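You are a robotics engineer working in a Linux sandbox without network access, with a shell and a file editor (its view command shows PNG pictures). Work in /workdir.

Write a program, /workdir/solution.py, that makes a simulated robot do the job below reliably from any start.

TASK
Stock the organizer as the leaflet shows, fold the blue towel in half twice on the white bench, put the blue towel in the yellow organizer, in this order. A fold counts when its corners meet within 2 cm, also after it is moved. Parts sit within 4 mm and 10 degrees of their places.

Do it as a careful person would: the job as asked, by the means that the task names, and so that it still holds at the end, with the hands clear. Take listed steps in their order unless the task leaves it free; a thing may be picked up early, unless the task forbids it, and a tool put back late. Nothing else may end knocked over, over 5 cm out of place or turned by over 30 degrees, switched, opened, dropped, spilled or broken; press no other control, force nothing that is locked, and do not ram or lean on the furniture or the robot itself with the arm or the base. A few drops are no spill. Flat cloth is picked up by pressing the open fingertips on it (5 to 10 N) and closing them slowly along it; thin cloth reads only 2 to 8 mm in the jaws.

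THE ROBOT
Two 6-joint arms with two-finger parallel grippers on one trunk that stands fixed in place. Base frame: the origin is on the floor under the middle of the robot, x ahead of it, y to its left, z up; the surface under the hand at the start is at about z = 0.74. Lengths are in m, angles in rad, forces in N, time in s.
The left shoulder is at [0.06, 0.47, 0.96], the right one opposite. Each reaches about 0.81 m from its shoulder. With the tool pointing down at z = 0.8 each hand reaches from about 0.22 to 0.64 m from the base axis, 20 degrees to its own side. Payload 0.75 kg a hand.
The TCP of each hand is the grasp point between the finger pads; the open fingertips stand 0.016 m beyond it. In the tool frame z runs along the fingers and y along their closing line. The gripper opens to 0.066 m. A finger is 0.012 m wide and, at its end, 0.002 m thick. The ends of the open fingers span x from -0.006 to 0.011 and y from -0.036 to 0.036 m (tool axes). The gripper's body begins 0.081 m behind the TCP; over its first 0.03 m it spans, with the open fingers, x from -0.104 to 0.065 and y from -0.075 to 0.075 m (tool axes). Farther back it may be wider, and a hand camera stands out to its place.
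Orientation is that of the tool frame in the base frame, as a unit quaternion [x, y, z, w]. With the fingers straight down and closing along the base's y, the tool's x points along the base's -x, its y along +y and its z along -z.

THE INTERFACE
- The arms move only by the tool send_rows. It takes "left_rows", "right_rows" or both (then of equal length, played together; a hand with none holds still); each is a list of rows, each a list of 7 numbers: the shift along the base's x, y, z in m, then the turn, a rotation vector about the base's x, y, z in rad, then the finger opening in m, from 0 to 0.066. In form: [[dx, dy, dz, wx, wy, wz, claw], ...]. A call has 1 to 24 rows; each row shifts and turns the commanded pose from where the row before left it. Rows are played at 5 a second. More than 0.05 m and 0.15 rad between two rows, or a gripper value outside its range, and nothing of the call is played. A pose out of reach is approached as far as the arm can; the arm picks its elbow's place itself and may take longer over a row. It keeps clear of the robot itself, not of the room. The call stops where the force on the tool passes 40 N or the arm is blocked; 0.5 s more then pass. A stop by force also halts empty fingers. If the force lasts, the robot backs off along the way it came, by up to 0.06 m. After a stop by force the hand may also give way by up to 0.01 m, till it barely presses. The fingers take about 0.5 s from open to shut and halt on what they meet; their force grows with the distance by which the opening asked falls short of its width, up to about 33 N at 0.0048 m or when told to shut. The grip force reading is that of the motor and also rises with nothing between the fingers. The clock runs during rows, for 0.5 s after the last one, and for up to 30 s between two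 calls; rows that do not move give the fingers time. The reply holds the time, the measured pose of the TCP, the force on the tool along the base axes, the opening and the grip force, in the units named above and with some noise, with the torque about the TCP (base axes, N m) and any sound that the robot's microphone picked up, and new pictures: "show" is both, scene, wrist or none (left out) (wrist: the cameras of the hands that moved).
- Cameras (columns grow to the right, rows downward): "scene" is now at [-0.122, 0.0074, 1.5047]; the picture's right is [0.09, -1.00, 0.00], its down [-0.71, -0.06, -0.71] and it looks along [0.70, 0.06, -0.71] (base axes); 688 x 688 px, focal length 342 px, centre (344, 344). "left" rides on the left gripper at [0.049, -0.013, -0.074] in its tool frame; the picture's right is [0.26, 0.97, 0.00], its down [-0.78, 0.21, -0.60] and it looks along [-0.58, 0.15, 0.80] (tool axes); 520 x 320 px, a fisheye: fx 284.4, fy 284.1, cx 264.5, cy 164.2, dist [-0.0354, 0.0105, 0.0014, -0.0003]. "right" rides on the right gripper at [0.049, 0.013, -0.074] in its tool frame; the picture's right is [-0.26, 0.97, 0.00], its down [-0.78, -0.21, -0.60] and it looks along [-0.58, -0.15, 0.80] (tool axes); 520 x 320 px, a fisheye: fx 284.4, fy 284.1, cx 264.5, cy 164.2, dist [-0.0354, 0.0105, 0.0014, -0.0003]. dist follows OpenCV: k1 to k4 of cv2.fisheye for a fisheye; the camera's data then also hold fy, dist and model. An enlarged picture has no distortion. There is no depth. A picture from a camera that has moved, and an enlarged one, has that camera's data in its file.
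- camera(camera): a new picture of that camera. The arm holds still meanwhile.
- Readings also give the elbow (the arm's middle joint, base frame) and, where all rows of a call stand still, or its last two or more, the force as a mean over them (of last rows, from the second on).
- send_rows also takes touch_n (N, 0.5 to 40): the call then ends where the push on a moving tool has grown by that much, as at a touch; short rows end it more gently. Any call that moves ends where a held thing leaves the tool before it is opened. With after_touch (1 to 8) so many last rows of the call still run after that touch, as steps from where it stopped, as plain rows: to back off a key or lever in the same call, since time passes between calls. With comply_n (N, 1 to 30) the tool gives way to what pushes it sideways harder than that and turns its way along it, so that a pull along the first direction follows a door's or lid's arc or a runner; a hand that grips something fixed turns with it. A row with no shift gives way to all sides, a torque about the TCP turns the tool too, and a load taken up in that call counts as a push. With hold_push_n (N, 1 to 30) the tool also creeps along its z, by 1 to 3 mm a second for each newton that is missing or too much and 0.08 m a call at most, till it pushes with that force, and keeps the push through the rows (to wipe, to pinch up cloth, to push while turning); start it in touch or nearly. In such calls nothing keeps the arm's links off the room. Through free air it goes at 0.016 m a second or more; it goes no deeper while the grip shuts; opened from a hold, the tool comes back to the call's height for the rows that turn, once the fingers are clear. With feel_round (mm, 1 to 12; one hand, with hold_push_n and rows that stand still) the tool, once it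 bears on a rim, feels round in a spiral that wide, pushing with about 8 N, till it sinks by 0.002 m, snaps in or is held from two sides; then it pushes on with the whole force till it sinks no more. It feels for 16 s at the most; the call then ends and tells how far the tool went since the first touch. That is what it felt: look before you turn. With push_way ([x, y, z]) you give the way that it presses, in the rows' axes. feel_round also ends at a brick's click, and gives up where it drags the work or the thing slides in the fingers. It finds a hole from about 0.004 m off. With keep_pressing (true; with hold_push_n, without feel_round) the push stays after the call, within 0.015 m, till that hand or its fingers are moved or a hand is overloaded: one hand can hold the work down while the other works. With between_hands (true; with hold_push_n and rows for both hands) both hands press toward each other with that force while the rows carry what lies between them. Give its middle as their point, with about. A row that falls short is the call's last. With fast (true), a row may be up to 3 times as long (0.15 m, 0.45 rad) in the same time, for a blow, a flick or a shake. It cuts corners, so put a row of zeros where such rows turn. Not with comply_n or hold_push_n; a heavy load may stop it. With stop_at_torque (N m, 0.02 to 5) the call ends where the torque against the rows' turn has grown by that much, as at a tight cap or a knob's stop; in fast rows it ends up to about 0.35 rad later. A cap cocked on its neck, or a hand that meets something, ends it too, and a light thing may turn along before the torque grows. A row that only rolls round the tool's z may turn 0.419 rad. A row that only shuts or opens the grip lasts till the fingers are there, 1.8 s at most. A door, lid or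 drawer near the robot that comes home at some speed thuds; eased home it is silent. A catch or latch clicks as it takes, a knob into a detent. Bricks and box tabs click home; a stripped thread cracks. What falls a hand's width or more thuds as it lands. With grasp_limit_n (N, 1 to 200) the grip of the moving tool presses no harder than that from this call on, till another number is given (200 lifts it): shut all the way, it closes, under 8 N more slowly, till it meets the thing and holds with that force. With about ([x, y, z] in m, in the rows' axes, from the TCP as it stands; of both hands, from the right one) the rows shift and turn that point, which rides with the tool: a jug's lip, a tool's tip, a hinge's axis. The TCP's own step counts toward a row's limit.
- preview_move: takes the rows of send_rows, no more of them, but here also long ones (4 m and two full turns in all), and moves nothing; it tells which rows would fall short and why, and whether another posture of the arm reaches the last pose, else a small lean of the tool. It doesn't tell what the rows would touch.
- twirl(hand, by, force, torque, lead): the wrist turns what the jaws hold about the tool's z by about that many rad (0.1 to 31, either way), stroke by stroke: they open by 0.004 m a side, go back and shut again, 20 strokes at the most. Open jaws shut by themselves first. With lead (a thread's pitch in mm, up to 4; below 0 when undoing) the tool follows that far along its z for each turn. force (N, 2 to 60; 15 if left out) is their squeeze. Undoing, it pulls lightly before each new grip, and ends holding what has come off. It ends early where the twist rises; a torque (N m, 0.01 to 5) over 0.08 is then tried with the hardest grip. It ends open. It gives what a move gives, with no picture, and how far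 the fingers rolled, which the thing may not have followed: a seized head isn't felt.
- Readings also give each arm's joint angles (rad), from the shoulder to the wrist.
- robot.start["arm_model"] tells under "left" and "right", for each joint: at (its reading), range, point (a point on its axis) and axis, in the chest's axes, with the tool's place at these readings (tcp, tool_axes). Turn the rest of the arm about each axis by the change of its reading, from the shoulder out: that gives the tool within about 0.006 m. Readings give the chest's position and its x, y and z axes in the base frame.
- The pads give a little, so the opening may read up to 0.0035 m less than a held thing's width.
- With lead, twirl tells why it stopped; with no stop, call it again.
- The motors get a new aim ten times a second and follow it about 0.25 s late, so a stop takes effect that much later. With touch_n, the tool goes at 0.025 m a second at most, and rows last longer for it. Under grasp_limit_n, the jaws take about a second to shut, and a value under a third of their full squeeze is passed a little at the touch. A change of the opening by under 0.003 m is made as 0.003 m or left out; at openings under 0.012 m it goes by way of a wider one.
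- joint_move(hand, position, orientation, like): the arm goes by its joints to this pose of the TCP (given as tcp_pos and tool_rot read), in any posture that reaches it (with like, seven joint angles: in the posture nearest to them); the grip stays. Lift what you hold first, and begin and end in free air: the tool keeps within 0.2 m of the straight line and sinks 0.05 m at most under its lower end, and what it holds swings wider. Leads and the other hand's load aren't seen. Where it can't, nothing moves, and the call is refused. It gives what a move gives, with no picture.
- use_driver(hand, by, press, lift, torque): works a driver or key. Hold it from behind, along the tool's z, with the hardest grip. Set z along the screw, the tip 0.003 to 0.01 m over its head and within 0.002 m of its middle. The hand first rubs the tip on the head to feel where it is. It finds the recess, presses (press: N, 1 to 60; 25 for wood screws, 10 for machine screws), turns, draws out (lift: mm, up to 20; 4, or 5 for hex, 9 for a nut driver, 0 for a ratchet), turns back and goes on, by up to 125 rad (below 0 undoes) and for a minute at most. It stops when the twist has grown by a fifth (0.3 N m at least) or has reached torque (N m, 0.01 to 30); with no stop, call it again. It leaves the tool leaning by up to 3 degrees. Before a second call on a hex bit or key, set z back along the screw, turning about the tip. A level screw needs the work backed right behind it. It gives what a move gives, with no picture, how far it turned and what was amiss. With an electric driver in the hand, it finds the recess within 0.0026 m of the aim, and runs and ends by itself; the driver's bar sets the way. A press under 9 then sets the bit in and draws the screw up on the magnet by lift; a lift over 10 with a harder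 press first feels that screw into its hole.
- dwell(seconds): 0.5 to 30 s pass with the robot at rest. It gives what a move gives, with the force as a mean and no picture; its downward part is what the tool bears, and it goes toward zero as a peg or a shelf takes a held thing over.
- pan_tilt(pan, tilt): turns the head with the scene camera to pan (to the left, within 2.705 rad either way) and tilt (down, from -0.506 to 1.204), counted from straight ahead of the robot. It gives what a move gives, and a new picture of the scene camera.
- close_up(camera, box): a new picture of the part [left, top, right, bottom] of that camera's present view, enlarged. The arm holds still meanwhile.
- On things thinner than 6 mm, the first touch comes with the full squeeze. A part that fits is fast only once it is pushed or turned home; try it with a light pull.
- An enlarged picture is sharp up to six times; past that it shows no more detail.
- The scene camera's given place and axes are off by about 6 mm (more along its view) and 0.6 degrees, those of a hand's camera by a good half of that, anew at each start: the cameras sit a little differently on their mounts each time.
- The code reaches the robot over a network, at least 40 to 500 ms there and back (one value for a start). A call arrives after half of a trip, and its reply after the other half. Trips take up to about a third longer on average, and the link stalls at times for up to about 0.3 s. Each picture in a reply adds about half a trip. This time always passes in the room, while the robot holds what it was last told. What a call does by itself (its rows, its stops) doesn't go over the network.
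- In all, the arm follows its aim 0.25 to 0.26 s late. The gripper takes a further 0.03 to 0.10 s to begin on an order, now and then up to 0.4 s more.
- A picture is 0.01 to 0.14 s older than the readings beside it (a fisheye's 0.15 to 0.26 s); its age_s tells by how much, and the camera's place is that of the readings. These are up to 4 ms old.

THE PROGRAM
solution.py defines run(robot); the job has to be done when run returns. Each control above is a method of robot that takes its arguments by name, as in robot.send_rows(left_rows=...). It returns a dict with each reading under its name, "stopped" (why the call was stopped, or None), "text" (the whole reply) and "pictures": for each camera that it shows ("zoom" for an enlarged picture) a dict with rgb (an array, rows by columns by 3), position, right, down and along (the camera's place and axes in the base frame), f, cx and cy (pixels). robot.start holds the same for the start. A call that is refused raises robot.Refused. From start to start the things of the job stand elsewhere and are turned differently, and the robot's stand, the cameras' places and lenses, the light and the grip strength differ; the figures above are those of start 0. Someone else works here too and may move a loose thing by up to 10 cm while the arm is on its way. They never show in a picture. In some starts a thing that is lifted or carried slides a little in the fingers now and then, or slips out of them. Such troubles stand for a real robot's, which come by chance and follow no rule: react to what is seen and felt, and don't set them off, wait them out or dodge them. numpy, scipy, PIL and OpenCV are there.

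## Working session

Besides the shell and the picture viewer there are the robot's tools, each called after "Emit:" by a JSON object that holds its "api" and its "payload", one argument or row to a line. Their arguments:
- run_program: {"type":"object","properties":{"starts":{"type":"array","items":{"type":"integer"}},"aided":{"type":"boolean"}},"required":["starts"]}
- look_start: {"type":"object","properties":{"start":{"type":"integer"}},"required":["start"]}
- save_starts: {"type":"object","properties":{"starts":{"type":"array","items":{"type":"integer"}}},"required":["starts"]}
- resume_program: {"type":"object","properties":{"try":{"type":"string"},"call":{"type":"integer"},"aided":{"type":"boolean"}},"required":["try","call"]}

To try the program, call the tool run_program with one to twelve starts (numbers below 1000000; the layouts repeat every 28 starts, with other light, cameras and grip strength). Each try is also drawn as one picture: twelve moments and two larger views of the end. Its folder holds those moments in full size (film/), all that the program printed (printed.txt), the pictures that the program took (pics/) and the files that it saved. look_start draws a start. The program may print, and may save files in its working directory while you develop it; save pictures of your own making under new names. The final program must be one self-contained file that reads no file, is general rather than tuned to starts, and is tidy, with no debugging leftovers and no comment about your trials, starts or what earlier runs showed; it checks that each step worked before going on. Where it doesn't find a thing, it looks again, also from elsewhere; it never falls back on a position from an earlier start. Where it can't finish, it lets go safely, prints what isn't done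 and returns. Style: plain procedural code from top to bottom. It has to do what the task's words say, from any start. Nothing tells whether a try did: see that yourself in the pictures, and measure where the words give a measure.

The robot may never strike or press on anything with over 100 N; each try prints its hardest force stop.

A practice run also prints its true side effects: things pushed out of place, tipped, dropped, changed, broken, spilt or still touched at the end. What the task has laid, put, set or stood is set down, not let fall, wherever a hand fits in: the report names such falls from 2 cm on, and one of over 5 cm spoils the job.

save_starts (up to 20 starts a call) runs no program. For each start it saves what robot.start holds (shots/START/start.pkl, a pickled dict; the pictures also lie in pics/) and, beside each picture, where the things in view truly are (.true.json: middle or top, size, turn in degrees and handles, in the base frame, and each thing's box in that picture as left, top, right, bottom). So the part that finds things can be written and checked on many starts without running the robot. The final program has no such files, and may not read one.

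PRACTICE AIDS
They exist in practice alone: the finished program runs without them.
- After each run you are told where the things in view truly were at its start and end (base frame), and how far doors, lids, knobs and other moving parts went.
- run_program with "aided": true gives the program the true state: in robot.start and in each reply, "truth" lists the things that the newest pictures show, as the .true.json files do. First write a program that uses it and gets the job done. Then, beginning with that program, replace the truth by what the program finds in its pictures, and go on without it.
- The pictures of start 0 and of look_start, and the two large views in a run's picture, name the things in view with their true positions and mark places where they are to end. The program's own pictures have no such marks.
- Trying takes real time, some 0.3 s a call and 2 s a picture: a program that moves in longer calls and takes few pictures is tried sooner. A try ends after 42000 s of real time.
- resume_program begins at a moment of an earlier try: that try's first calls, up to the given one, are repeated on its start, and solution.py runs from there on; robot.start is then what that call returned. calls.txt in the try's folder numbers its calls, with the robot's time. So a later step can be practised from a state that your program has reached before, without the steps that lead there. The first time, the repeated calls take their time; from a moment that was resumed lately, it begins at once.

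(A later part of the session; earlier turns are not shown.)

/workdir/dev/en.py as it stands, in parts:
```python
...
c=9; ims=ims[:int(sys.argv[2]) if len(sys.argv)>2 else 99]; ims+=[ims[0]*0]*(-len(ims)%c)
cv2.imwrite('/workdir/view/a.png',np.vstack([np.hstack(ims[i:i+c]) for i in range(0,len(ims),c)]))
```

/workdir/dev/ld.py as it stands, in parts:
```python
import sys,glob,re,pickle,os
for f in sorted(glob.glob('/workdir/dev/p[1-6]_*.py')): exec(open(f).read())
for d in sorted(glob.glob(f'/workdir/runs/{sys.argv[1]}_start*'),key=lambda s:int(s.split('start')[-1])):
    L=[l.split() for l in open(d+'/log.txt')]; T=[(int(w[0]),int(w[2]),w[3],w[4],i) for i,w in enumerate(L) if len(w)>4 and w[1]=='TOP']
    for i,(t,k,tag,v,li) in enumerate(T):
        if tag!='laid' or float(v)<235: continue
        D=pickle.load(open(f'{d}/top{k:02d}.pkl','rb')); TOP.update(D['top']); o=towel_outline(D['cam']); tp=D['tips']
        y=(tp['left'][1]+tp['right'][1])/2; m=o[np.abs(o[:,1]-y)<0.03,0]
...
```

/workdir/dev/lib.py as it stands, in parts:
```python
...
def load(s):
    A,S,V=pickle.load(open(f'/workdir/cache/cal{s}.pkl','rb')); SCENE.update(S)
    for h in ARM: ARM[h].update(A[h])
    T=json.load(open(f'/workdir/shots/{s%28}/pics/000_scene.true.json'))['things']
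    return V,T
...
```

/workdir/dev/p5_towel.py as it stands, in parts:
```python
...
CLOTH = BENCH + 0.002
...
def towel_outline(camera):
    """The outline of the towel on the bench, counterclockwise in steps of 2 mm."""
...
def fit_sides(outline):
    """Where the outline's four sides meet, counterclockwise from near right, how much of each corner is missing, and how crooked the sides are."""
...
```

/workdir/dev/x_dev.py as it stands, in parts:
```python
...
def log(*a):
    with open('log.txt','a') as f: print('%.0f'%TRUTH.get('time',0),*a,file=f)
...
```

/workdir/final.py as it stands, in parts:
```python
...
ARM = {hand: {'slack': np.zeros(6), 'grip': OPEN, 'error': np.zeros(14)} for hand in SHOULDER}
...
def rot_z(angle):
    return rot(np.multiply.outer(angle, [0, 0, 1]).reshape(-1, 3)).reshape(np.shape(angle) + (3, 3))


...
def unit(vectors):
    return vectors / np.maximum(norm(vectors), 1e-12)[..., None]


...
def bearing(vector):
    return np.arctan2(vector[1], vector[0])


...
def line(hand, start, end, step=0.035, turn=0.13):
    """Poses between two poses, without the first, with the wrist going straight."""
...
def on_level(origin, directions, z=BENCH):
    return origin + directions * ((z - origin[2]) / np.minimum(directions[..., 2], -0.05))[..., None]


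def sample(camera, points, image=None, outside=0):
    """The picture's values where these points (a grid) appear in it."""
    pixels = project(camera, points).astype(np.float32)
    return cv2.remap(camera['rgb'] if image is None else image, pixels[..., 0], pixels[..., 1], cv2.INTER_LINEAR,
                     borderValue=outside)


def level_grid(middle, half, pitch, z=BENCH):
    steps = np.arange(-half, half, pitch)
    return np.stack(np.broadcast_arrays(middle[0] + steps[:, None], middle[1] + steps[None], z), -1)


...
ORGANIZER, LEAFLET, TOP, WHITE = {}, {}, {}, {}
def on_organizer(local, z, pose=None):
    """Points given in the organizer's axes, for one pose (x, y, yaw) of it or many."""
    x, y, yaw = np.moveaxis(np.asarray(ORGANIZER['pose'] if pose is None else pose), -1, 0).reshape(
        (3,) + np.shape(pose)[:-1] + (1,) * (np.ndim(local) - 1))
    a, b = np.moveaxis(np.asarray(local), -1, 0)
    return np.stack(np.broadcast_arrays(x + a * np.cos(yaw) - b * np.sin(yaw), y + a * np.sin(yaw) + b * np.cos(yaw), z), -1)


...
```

```bash
cd /workdir; python3 dev/ld.py 122 | sort -k3,3 -k5,5
```

```text
6.24 pair LONG w291 D109 near153 far39 sp323 hang 
21.37 end LONG w288 D146 near201 far75 sp323 pair 
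9.38 end LONG w235 D159 near145 far33 sp295 hang 
11.4 end LONG w246 D162 near149 far8 sp309 pair 
8.13 end LONG w259 D178 near170 far16 sp290 hang 
4.20 end LONG w296 D232 near151 far47 sp293 pair 
11.26 end LONG w259 D234 near102 far34 sp314 drag 
4.32 pair LONG w324 D237 near128 far28 sp274 end  n0.14w0.0, n0.14w0.0, p0.16w0.0024,
15.48 pair LONG w275 D240 near116 far19 sp240 pair 
11.2 pair LONG w321 D244 near72 far15 sp303 end  n0.00w0.0023,
9.17 end LONG w258 D245 near76 far48 sp265 drag 
15.2 pair LONG w333 D247 near102 far12 sp313 end 
15.46 end LONG w270 D252 near117 far31 sp294 pair 
4.24 pair LONG w300 D254 near97 far12 sp255 pair 
26.6 pair LONG w265 D257 near87 far7 sp271 pair 
11.30 pair LONG w333 D260 near52 far10 sp293 end  n0.20w0.0019,
21.20 pair LONG w265 D260 near32 far19 sp241 pair 
21.18 end LONG w267 D263 near31 far21 sp258 pair 
4.26 pair LONG w287 D266 near92 far20 sp283 pair 
11.6 pair LONG w333 D270 near38 far6 sp298 end  n0.18w0.0, n0.18w0.0, p0.39w0.0027,
24.3 pair LONG w330 D271 near114 far33 sp310 end  n0.00w0.002,
4.28 pair LONG w300 D271 near76 far10 sp247 fold [118] 
9.2 pair LONG w332 D271 near23 far20 sp283 end  n0.38w0.0, n0.39w0.0, p0.46w0.0025,
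1.4 pair LONG w337 D272 near81 far15 sp317 end  n0.00w0.0019,
4.22 pair LONG w290 D274 near78 far15 sp285 pair 
26.4 pair LONG w279 D275 near72 far11 sp252 pair 
13.29 pair LONG w333 D276 near12 far18 sp311 end  n0.00w0.0024,
21.22 pair LONG w329 D278 near3 far8 sp240 end 
4.3 pair LONG w327 D278 near70 far12 sp252 end  p0.00w0.0021,
1.2 pair LONG w299 D299 near85 far47 sp316 pair 
20.39 end short w247 D118 near224 far46 sp250 hang 
1.27 end short w291 D281 near90 far35 sp268 fold [10] 
21.12 pair short w240 D287 near-12 far4 sp235 hang 
11.38 end short w266 D288 near30 far19 sp257 
20.44 end short w295 D288 near20 far10 sp267 fold [13] 
8.17 end short w293 D288 near58 far13 sp275 pair 
1.19 end short w298 D290 near53 far6 sp269 fold [9] 
9.24 end short w250 D294 near-6 far16 sp194 pair 
6.2 pair short w294 D295 near-53 far20 sp272 fold [6] 
26.35 pair short w297 D296 near54 far14 sp274 fold [12] 
24.23 pair short w292 D297 near70 far14 sp268 fold [22] 
6.35 pair short w294 D297 near-36 far26 sp269 fold [20] 
21.26 end short w259 D298 near-13 far13 sp279 pair 
24.31 pair short w292 D299 near64 far10 sp270 fold [15] 
20.30 pair short w291 D300 near38 far39 sp225 fold [15] 
26.28 end short w295 D300 near43 far5 sp266 fold [15] 
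9.4 end short w255 D300 near-3 far24 sp206 pair 
24.7 end short w291 D301 near57 far6 sp269 fold [13] 
6.28 end short w292 D301 near-40 far26 sp236 drag 
21.29 pair short w297 D303 near-23 far9 sp267 fold [4] 
21.9 pair short w256 D303 near-15 far16 sp203 pair 
26.18 end short w297 D303 near49 far17 sp277 fold [14] 
8.35 end short w293 D303 near36 far7 sp239 fold [42] 
9.11 pair short w253 D303 near-32 far-3 sp224 drag 
11.10 pair short w294 D304 near5 far7 sp230 fold [8] 
4.5 end short w291 D304 near65 far35 sp221 fold [10] 
20.13 pair short w296 D305 near-1 far5 sp255 fold [12] 
9.7 pair short w258 D305 near-27 far4 sp224 pair 
11.18 end short w299 D306 near3 far9 sp271 fold [15] 
24.19 end short w291 D306 near51 far6 sp250 fold [17] 
4.38 end short w299 D306 near49 far18 sp252 fold [9] 
20.10 end short w299 D307 near2 far11 sp272 pair 
11.8 end short w258 D308 near14 far21 sp255 pair 
21.5 pair short w236 D308 near-20 far15 sp227 pair 
13.31 end short w297 D309 near-26 far15 sp272 fold [10] 
8.39 pair short w294 D309 near57 far33 sp245 fold [11] 
15.10 end short w287 D310 near29 far2 sp208 pair 
8.19 pair short w296 D310 near31 far8 sp269 fold [14] 
13.21 end short w292 D312 near-31 far13 sp217 fold [39] 
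20.26 pair short w297 D312 near13 far28 sp249 fold [18] 
9.27 pair short w257 D312 near-34 far7 sp230 drag 
20.21 end short w296 D314 near-12 far3 sp268 fold [20] 
15.12 pair short w304 D318 near31 far12 sp279 fold [8] 
20.2 pair short w300 D321 near4 far28 sp255 fold [9] 
1.6 end short w298 D325 near19 far19 sp288 fold [9] 
8.2 pair short w292 D340 near26 far33 sp257 fold [6] 
```

```bash
cd /workdir; cat > dev/pg.py <<'E'
import sys,glob,re,pickle,os
for f in sorted(glob.glob('/workdir/dev/p[1-6]_*.py')): exec(open(f).read())
ims=[]
for d in sorted(glob.glob(f'/workdir/runs/{sys.argv[1]}_start*'),key=lambda s:int(s.split('start')[-1])):
    L=[l.split() for l in open(d+'/log.txt')]; T=[int(w[2]) for w in L if len(w)>4 and w[1]=='TOP' and w[3]=='turned']; R=[w[5] for w in L if w[1:3]==['LAID','2']]
    for k,f,r in zip(T,sorted(glob.glob(d+'/w*_pinched2_s.pkl')),R):
        A=pickle.load(open(f'{d}/top{k:02d}.pkl','rb')); D=pickle.load(open(f,'rb')); TOP.update(D['top']); c=fit_sides(towel_outline(A['cam']))[0]
        mid=c.mean(0); ax=bearing(c[1]+c[2]-c[0]-c[3]); st=np.stack(np.meshgrid(np.arange(0.17,-0.17,-0.001),np.arange(0.11,-0.11,-0.001),indexing='ij'),-1)
        im=sample(D['cam'],on_organizer(st,CLOTH,np.r_[mid,ax]))[:340,:220,::-1].copy()
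        px=lambda p:tuple(int(v) for v in ((np.array([0.17,0.11])-(p[:2]-mid)@rot_z(ax)[:2,:2])*1e3)[::-1])
        for i in range(4): cv2.line(im,px(c[i]),px(c[i-1]),(0,255,255),1)
        for h in ARM: cv2.circle(im,px(D['tips'][h]),3,(0,0,255),-1)
        for p in D['tc']: cv2.circle(im,px(p),2,(0,0,255),1)
        cv2.putText(im,f"{d.split('start')[-1]} L{r}",(2,14),0,0.5,(0,200,0),2); ims.append(im)
c=8; ims+=[ims[0]*0]*(-len(ims)%c)
cv2.imwrite('/workdir/view/a.png',np.vstack([np.hstack(ims[i:i+c]) for i in range(0,len(ims),c)]))
E
python3 dev/pg.py 122; awk '$1>=639 && $1<=660' runs/122_start26/log.txt | cut -c1-150;  awk '$1>=489 && $1<=508' runs/122_start15/log.txt | cut -c1-150 | tail -12
```

```text
639   first low 287 top 287 near[11,4,1] far[11,4,4]
641     over [1, 0, 5]
641     aimed [1, 0, 5]
642     down ([1, -1, -2], [-8, 0, -6])
642     bear ([1, -1, -2], [1], 5)
643     bear ([2, -1, -3], [8], 18)
644     bear ([2, -1, -3], [8], 19)
646     bear ([2, -1, -3], [0], 21)
648     shut 1.7 ([3, -2, -3], 0.0037, 20)
648    seed left low 239 top 226 near[13,-1,1] far[1,10,3] [0.0034, 0.0505]
650     over [-1, -1, 6]
652     aimed [0, 0, 4]
653     down ([1, 2, 0], [8, -22, -9])
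653     bear ([1, 2, 0], [-22], 6)
655     bear ([1, 2, 0], [0], 13)
657     bear ([2, 3, -1], [-1], 23)
491     bear ([1, -1, -1], [6], 6)
492     bear ([1, -1, -2], [7], 17)
494     bear ([1, -1, -2], [4], 20)
495     bear ([1, -1, -2], [3], 21)
501   SLOW 5.7 time: 501.0 | left_tcp_pos: [0.3902, 0.1441, 0.7591] | left_tool_rot: [0.708, 0.693, -0.093, 0.095] | left_wrist_force: [-1.6, 2.9, 26.
501     shut 5.7 ([-1, -1, -2], 0.0041, 26)
502    seed left low 244 top 240 near[7,2,0] far[3,4,3] [0.0037, 0.0496]
503     over [-1, -2, 6]
505     aimed [0, 0, 1]
506     down ([3, 2, 1], [-3, -24, -7])
506     bear ([3, 2, 1], [-24], 7)
508     bear ([2, 2, -1], [1], 12)
```

View /workdir/view/a.png

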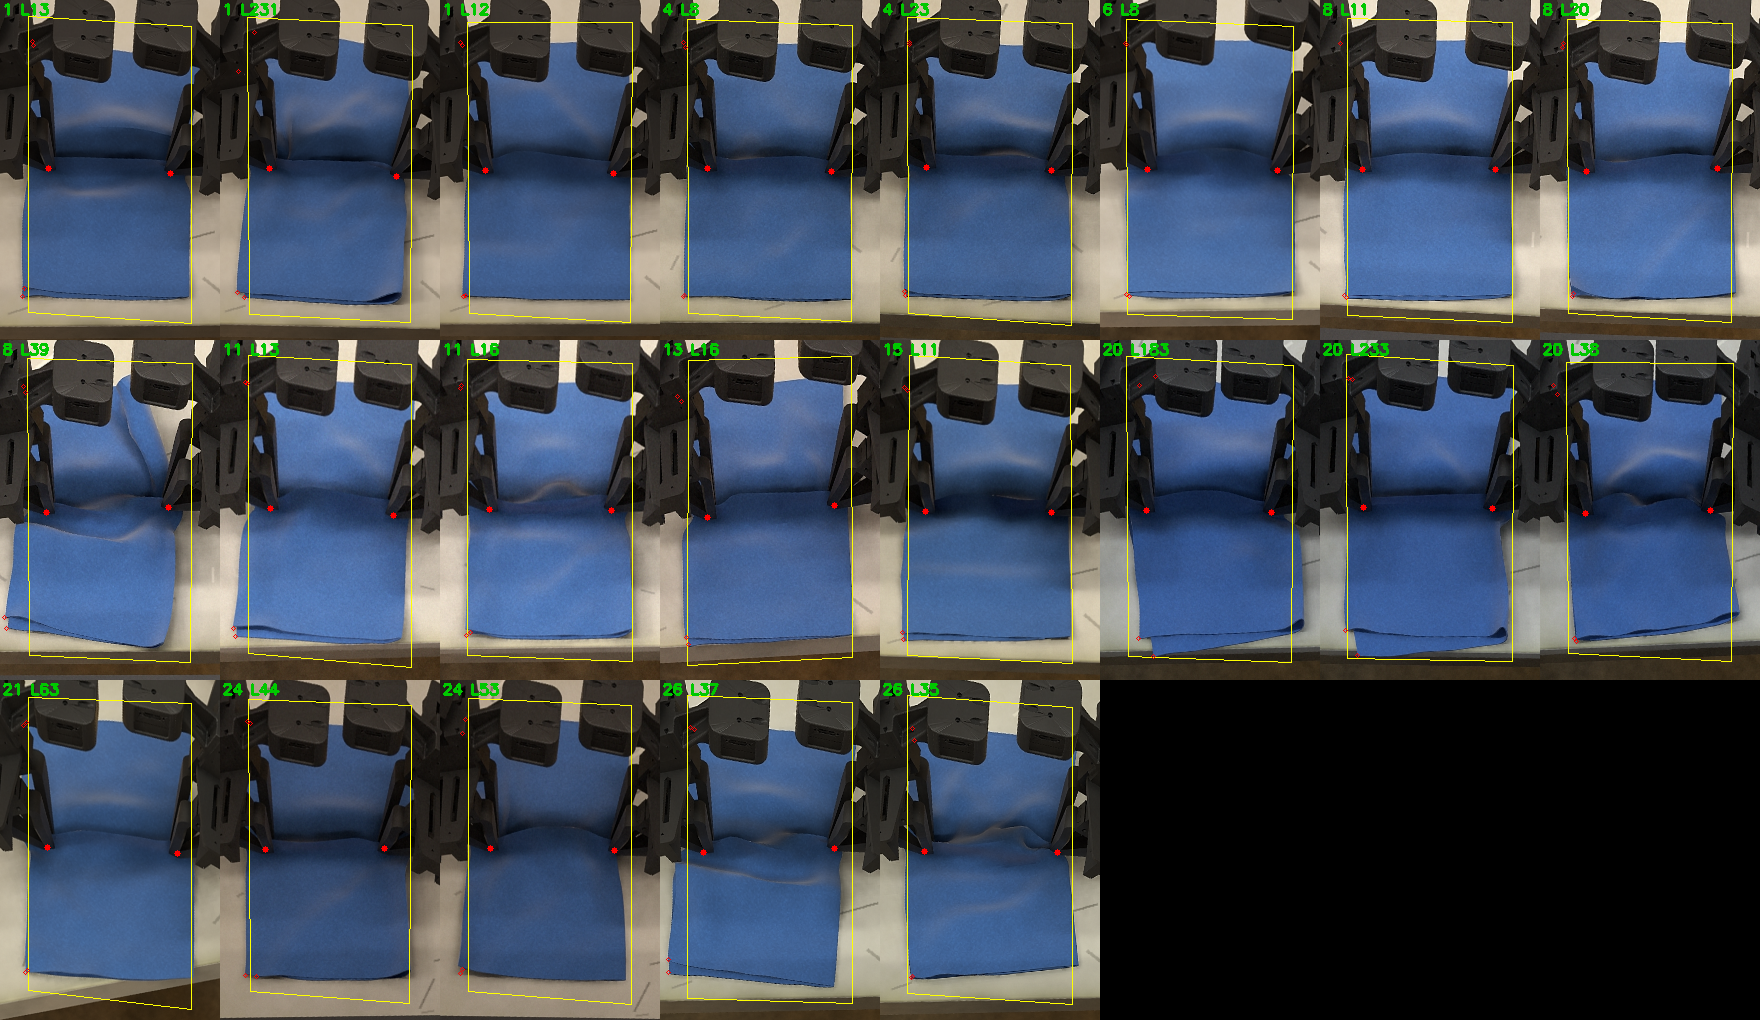

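```bash
cd /workdir; cat > dev/f2u.py <<'E'
import sys,glob,re
for r in sys.argv[1:]:
  for d in sorted(glob.glob(f'/workdir/runs/{r}_start*'),key=lambda s:int(s.split('start')[-1])):
    L=open(d+'/log.txt').read().split('\n'); row=[]; b=''
    for l in L:
        w=l.split()
        if len(w)<2: continue
        if w[1]=='bear': b=[eval(x) for x in re.findall(r'\([^)]*\)',l)]
        if w[1]=='shut':
            s=[eval(x) for x in re.findall(r'\([^)]*\)',l)]
            row+=[f"(dx{q[0][0]-p[0][0]:+d} dy{q[0][1]-p[0][1]:+d} z{p[0][2]} sl{p[1][0]} F{p[2]}/{q[2]} w{q[1]*1e3:.1f} t{w[2]})" for p,q in zip(b,s)]
        if w[1]=='LAID':
            if w[2]=='2': print(d.split('start')[-1],'F'+w[2],*row,w[5])
            row=[]
E
python3 dev/f2u.py 122
```

```text
1 F2 (dx-2 dy+0 z0 sl0 F22/24 w3.4 t2.5) (dx-2 dy+4 z-1 sl-3 F25/22 w2.3 t3.6) 13
1 F2 (dx+1 dy-1 z0 sl-2 F25/26 w7.6 t5.8) (dx-1 dy+2 z-1 sl-1 F22/22 w6.5 t5.8) 231
1 F2 (dx+0 dy-1 z0 sl2 F25/26 w6.8 t5.7) (dx-1 dy+2 z-1 sl-1 F22/22 w6.1 t5.8) 12
4 F2 (dx+0 dy+0 z1 sl3 F21/23 w7.1 t5.9) (dx-1 dy+3 z-1 sl0 F24/22 w3.5 t2.6) 8
4 F2 (dx+0 dy+0 z1 sl3 F19/24 w3.1 t2.6) (dx+1 dy+2 z-1 sl-3 F25/23 w3.5 t5.8) 23
6 F2 (dx-1 dy+0 z2 sl3 F23/24 w3.2 t2.7) (dx+2 dy+0 z0 sl-2 F22/21 w5.7 t5.9) 8
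8 F2 (dx+0 dy+0 z-2 sl4 F20/22 w6.0 t5.7) (dx+3 dy+1 z-2 sl1 F25/23 w3.9 t2.5) 11
8 F2 (dx+0 dy+0 z-2 sl0 F22/24 w7.8 t5.7) (dx+3 dy+0 z-2 sl-3 F25/23 w5.2 t1.9) 20
8 F2 (dx-2 dy-1 z-2 sl2 F21/20 w3.1 t2.7) (dx+3 dy+0 z-2 sl-3 F25/21 w2.6 t2.5) 39
11 F2 (dx-1 dy+0 z1 sl3 F21/21 w3.4 t2.2) (dx-1 dy+2 z0 sl-3 F25/23 w7.6 t5.8) 13
11 F2 (dx+0 dy+0 z1 sl0 F19/19 w8.0 t5.8) (dx+1 dy+3 z0 sl1 F23/20 w4.2 t5.9) 16
13 F2 (dx+1 dy-1 z-2 sl0 F21/17 w3.5 t2.6) (dx+1 dy+1 z-1 sl-3 F23/23 w7.0 t5.9) 16
15 F2 (dx-2 dy+0 z-2 sl3 F21/26 w4.1 t5.7) (dx-1 dy+3 z-1 sl2 F25/24 w3.7 t2.0) 11
20 F2 (dx-1 dy-1 z0 sl3 F20/21 w7.0 t5.5) (dx+0 dy+2 z0 sl-2 F24/22 w6.2 t5.5) 183
20 F2 (dx+2 dy-1 z0 sl2 F23/23 w7.5 t5.6) (dx+0 dy+2 z0 sl-3 F22/21 w5.4 t5.6) 233
20 F2 (dx+0 dy-1 z0 sl4 F20/20 w3.4 t2.3) (dx+0 dy+3 z-1 sl-3 F24/21 w3.2 t2.1) 38
21 F2 (dx-1 dy+0 z1 sl-3 F21/20 w2.2 t1.4) (dx+2 dy+0 z0 sl-3 F26/24 w7.8 t5.6) 63
24 F2 (dx+3 dy+1 z1 sl3 F22/23 w8.1 t5.8) (dx+2 dy+0 z-1 sl-3 F24/22 w8.1 t2.2) 44
24 F2 (dx+1 dy-1 z0 sl0 F23/24 w6.2 t5.8) (dx+2 dy-1 z-1 sl-3 F25/24 w4.9 t1.9) 53
26 F2 (dx+1 dy-1 z-3 sl0 F21/20 w3.7 t1.7) (dx+1 dy+1 z-1 sl-1 F23/22 w6.2 t5.7) 37
26 F2 (dx+1 dy-1 z-4 sl-1 F23/25 w8.4 t5.7) (dx-3 dy+2 z-1 sl-3 F23/22 w6.5 t5.7) 35
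```

```bash
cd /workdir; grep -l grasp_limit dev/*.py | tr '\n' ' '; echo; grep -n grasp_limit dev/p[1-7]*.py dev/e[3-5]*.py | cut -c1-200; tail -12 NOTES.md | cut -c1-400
```

```text
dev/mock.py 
```

```bash
cd /workdir; for s in 11 4 24 8 13; do grep -E "fit 0.1485|FOLD2" -A1 runs/122_start$s/log.txt | grep -E "fit 0.1485|stack|FOLD2" | cut -c1-110; done; echo; grep -hE "FOLD1.*False" -B5 runs/122_start*/log.txt | grep -E "fit 0.1665|stack|FOLD1" | cut -c1-110
```

```text
489    fit 0.1485 0.1665 ([173, 157, 161, 159], [4, 2, 2, 5], [1], [331, 1])
489    stack 3 [0.005 0.014]
489 FOLD2 MAX 13 1-0[-5,-5,11] 2-0[-12,-3,2] 3-0[-4,-4,0] 1-2[7,-2,9] 1-3[-1,-1,11] 2-3[-8,1,2] False
761    fit 0.1485 0.1665 ([172, 159, 161, 164], [12, 5, 4, 10], [1], [325, -7])
761    stack 3 [0.014 0.013]
761 FOLD2 MAX 16 0-1[-8,6,11] 2-1[-12,-4,0] 3-1[-11,-7,2] 0-2[4,10,11] 3-2[1,-3,2] 0-3[3,13,9] False
300    fit 0.1485 0.1665 ([170, 160, 165, 153], [6, 2, 0, 1], [1], [291, 4])
300    stack 3 [0.001 0.002]
300 FOLD2 MAX 9 1-0[0,2,2] 2-0[0,3,4] 2-1[0,1,2] 0-3[-7,0,1] 1-3[-7,2,3] 2-3[-7,3,5] True
1247    fit 0.1485 0.1665 ([183, 171, 151, 158], [15, 2, 3, 2], [7], [283, -12])
1247 FOLD2 MAX 26 1-0[-3,-9,1] 2-0[-7,17,3] 2-1[-4,26,2] 0-3[-2,-4,1] 1-3[-5,-13,2] 2-3[-9,13,4] False
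410    fit 0.1485 0.1665 ([175, 155, 162, 153], [14, 5, 0, 5], [2], [286, -11])
410    stack 3 [0.002 0.002]
410 FOLD2 MAX 44 1-0[-6,-3,0] 2-0[-5,10,5] 3-0[19,-27,4] 2-1[1,13,5] 3-1[25,-24,4] 2-3[-24,37,1] True
1102    fit 0.1485 0.1665 ([163, 148, 160, 164], [7, 6, 12, 3], [3], [298, 36])
1102    stack 3 [0.005 0.007]
1102 FOLD2 MAX 53 1-0[-4,-41,0] 2-0[-6,-2,0] 2-1[-2,39,0] 0-3[-43,23,1] 1-3[-47,-18,1] 2-3[-49,21,1] True
267    fit 0.1485 0.1665 ([173, 157, 163, 158], [3, 2, 2, 7], [2], [292, 5])
267    stack 3 [0.008 0.01 ]
267 FOLD2 MAX 12 1-0[-8,-6,4] 2-0[-11,-6,2] 3-0[-2,0,2] 1-2[3,0,2] 3-2[9,6,0] 1-3[-6,-6,2] True
738    fit 0.1485 0.1665 ([167, 153, 164, 158], [3, 1, 2, 3], [1], [292, 13])
738    stack 3 [0.002 0.002]
738 FOLD2 MAX 20 1-0[0,-5,2] 2-0[4,-6,18] 3-0[10,2,0] 2-1[4,-1,16] 1-3[-10,-7,2] 2-3[-6,-8,18] True
1241    fit 0.1485 0.1665 ([165, 182, 154, 155], [10, 7, 3, 2], [4], [262, 34])
1241 FOLD2 MAX 40 1-0[2,37,1] 2-0[-13,38,1] 3-0[-8,6,0] 2-1[-15,1,0] 1-3[10,31,1] 2-3[-5,32,1] False
1051    fit 0.1485 0.1665 ([173, 158, 162, 159], [7, 4, 0, 3], [2], [381, -30])
1051    stack 3 [0.002 0.008]
1051 FOLD2 MAX 18 1-0[11,-12,0] 2-0[18,-4,4] 3-0[4,-3,5] 2-1[7,8,4] 3-1[-7,9,5] 3-2[-14,1,1] True

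690    fit 0.1665 0.297 ([305, 188, 302, 162], [13, 7, 1, 2], [12], [360, -28])
690 FOLD1 1-2[9,-33,13] 0-3[31,-20,9] False
715    fit 0.1665 0.297 ([298, 150, 294, 185], [7, 2, 7, 8], [5], [355, -23])
715 FOLD1 3-0[8,-14,12] 2-1[0,-7,5] False
820    fit 0.1665 0.297 ([301, 173, 297, 170], [8, 1, 4, 14], [3], [339, -14])
820    stack 0 [0.009 0.016]
820 FOLD1 1-2[-8,14,1] 0-3[3,6,5] False
666    fit 0.1665 0.297 ([308, 173, 290, 169], [12, 3, 6, 5], [3], [375, 8])
666    stack 0 [0.01  0.014]
666 FOLD1 3-0[-9,12,0] 2-1[-1,17,0] False
792    fit 0.1665 0.297 ([302, 175, 298, 171], [9, 2, 1, 11], [4], [372, 17])
792    stack 0 [0.002 0.002]
792    stack 3 [0.013 0.014]
792 FOLD1 1-2[-16,-13,7] 0-3[-5,-9,5] False
899    fit 0.1665 0.297 ([308, 177, 295, 166], [12, 1, 6, 4], [2], [290, 4])
899    stack 0 [0.01  0.013]
899 FOLD1 3-0[-2,-12,2] 2-1[9,-11,0] False
876    fit 0.1665 0.297 ([307, 179, 277, 168], [14, 3, 1, 6], [14], [288, 5])
876 FOLD1 2-3[-41,12,1] False
991    fit 0.1665 0.297 ([308, 159, 299, 167], [16, 9, 3, 5], [8], [378, -7])
991 FOLD1 2-1[15,-11,6] 0-3[2,19,2] False
1057    fit 0.1665 0.297 ([305, 174, 295, 171], [18, 8, 1, 9], [13], [267, 6])
1057 FOLD1 3-0[0,14,11] 2-1[-38,25,2] False
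```

```bash
cd /workdir; cat > dev/dg.py <<'E'
import sys,glob,re,pickle,os
for f in sorted(glob.glob('/workdir/dev/p[1-6]_*.py')): exec(open(f).read())
ims=[]
for d in sorted(glob.glob(f'/workdir/runs/{sys.argv[1]}_start*'),key=lambda s:int(s.split('start')[-1])):
    L=[l.split() for l in open(d+'/log.txt')]; T=[(int(w[0]),int(w[2]),w[3],w[4]) for w in L if len(w)>4 and w[1]=='TOP']
    for i,(t,k,tag,v) in enumerate(T[:-1]):
        if tag!='end' or T[i-1][2]!='end' or T[i+1][2]!='laid': continue
        D=pickle.load(open(f'{d}/top{k:02d}.pkl','rb')); h=list(D['tips'])[0]
        if D['tips'][h][2]>0.85: continue
        E=pickle.load(open(f'{d}/top{k+1:02d}.pkl','rb')); TOP.update(D['top']); o=towel_outline(E['cam']); tp=E['tips']; y=(tp['left'][1]+tp['right'][1])/2; m=o[np.abs(o[:,1]-y)<0.03,0]
        cam=D['cam']; mid=D['tips'][h][:2]+[-0.11,0.13]; half=0.17
        im=sample(cam,level_grid(mid,half,0.001,0.743))[::-1,::-1,::-1][:340,:340].copy(); im=np.clip(im*1.25,0,255).astype(np.uint8)
        for n,q in enumerate(D['tc']):
            u=on_level(cam['pos'],unit(q-cam['pos']),0.743); u=(int((mid[1]+half-u[1])*1e3),int((mid[0]+half-u[0])*1e3))
            cv2.circle(im,u,3,(0,0,255),1); cv2.putText(im,'%d'%n,(u[0]+4,u[1]+14),0,0.6,(0,0,255),2)
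        nx=[x[2] for x in T[i+2:i+5] if x[2]!='pull'][:1]; a=D['arm']['right']
        cv2.putText(im,f"{d.split('start')[-1]}.{k} {'nip' if a['inner'] else 'pinch'} y{a['yaw']:.1f}",(2,20),0,0.65,(0,90,0),2)
        cv2.putText(im,f"{T[i+1][3]}x{1e3*np.ptp(m):.0f} {'OK' if nx==['fold'] else ''}",(2,330),0,0.7,(0,90,0),2); ims.append((nx!=['fold'],cv2.resize(im,(280,280),interpolation=cv2.INTER_AREA)))
ims=[i for _,i in sorted(ims,key=lambda x:x[0])]
c=7; ims+=[ims[0]*0]*(-len(ims)%c)
cv2.imwrite('/workdir/view/a.png',np.vstack([np.hstack(ims[i:i+c]) for i in range(0,len(ims),c)]))
E
python3 dev/dg.py 122
```

```text
(no output)
```

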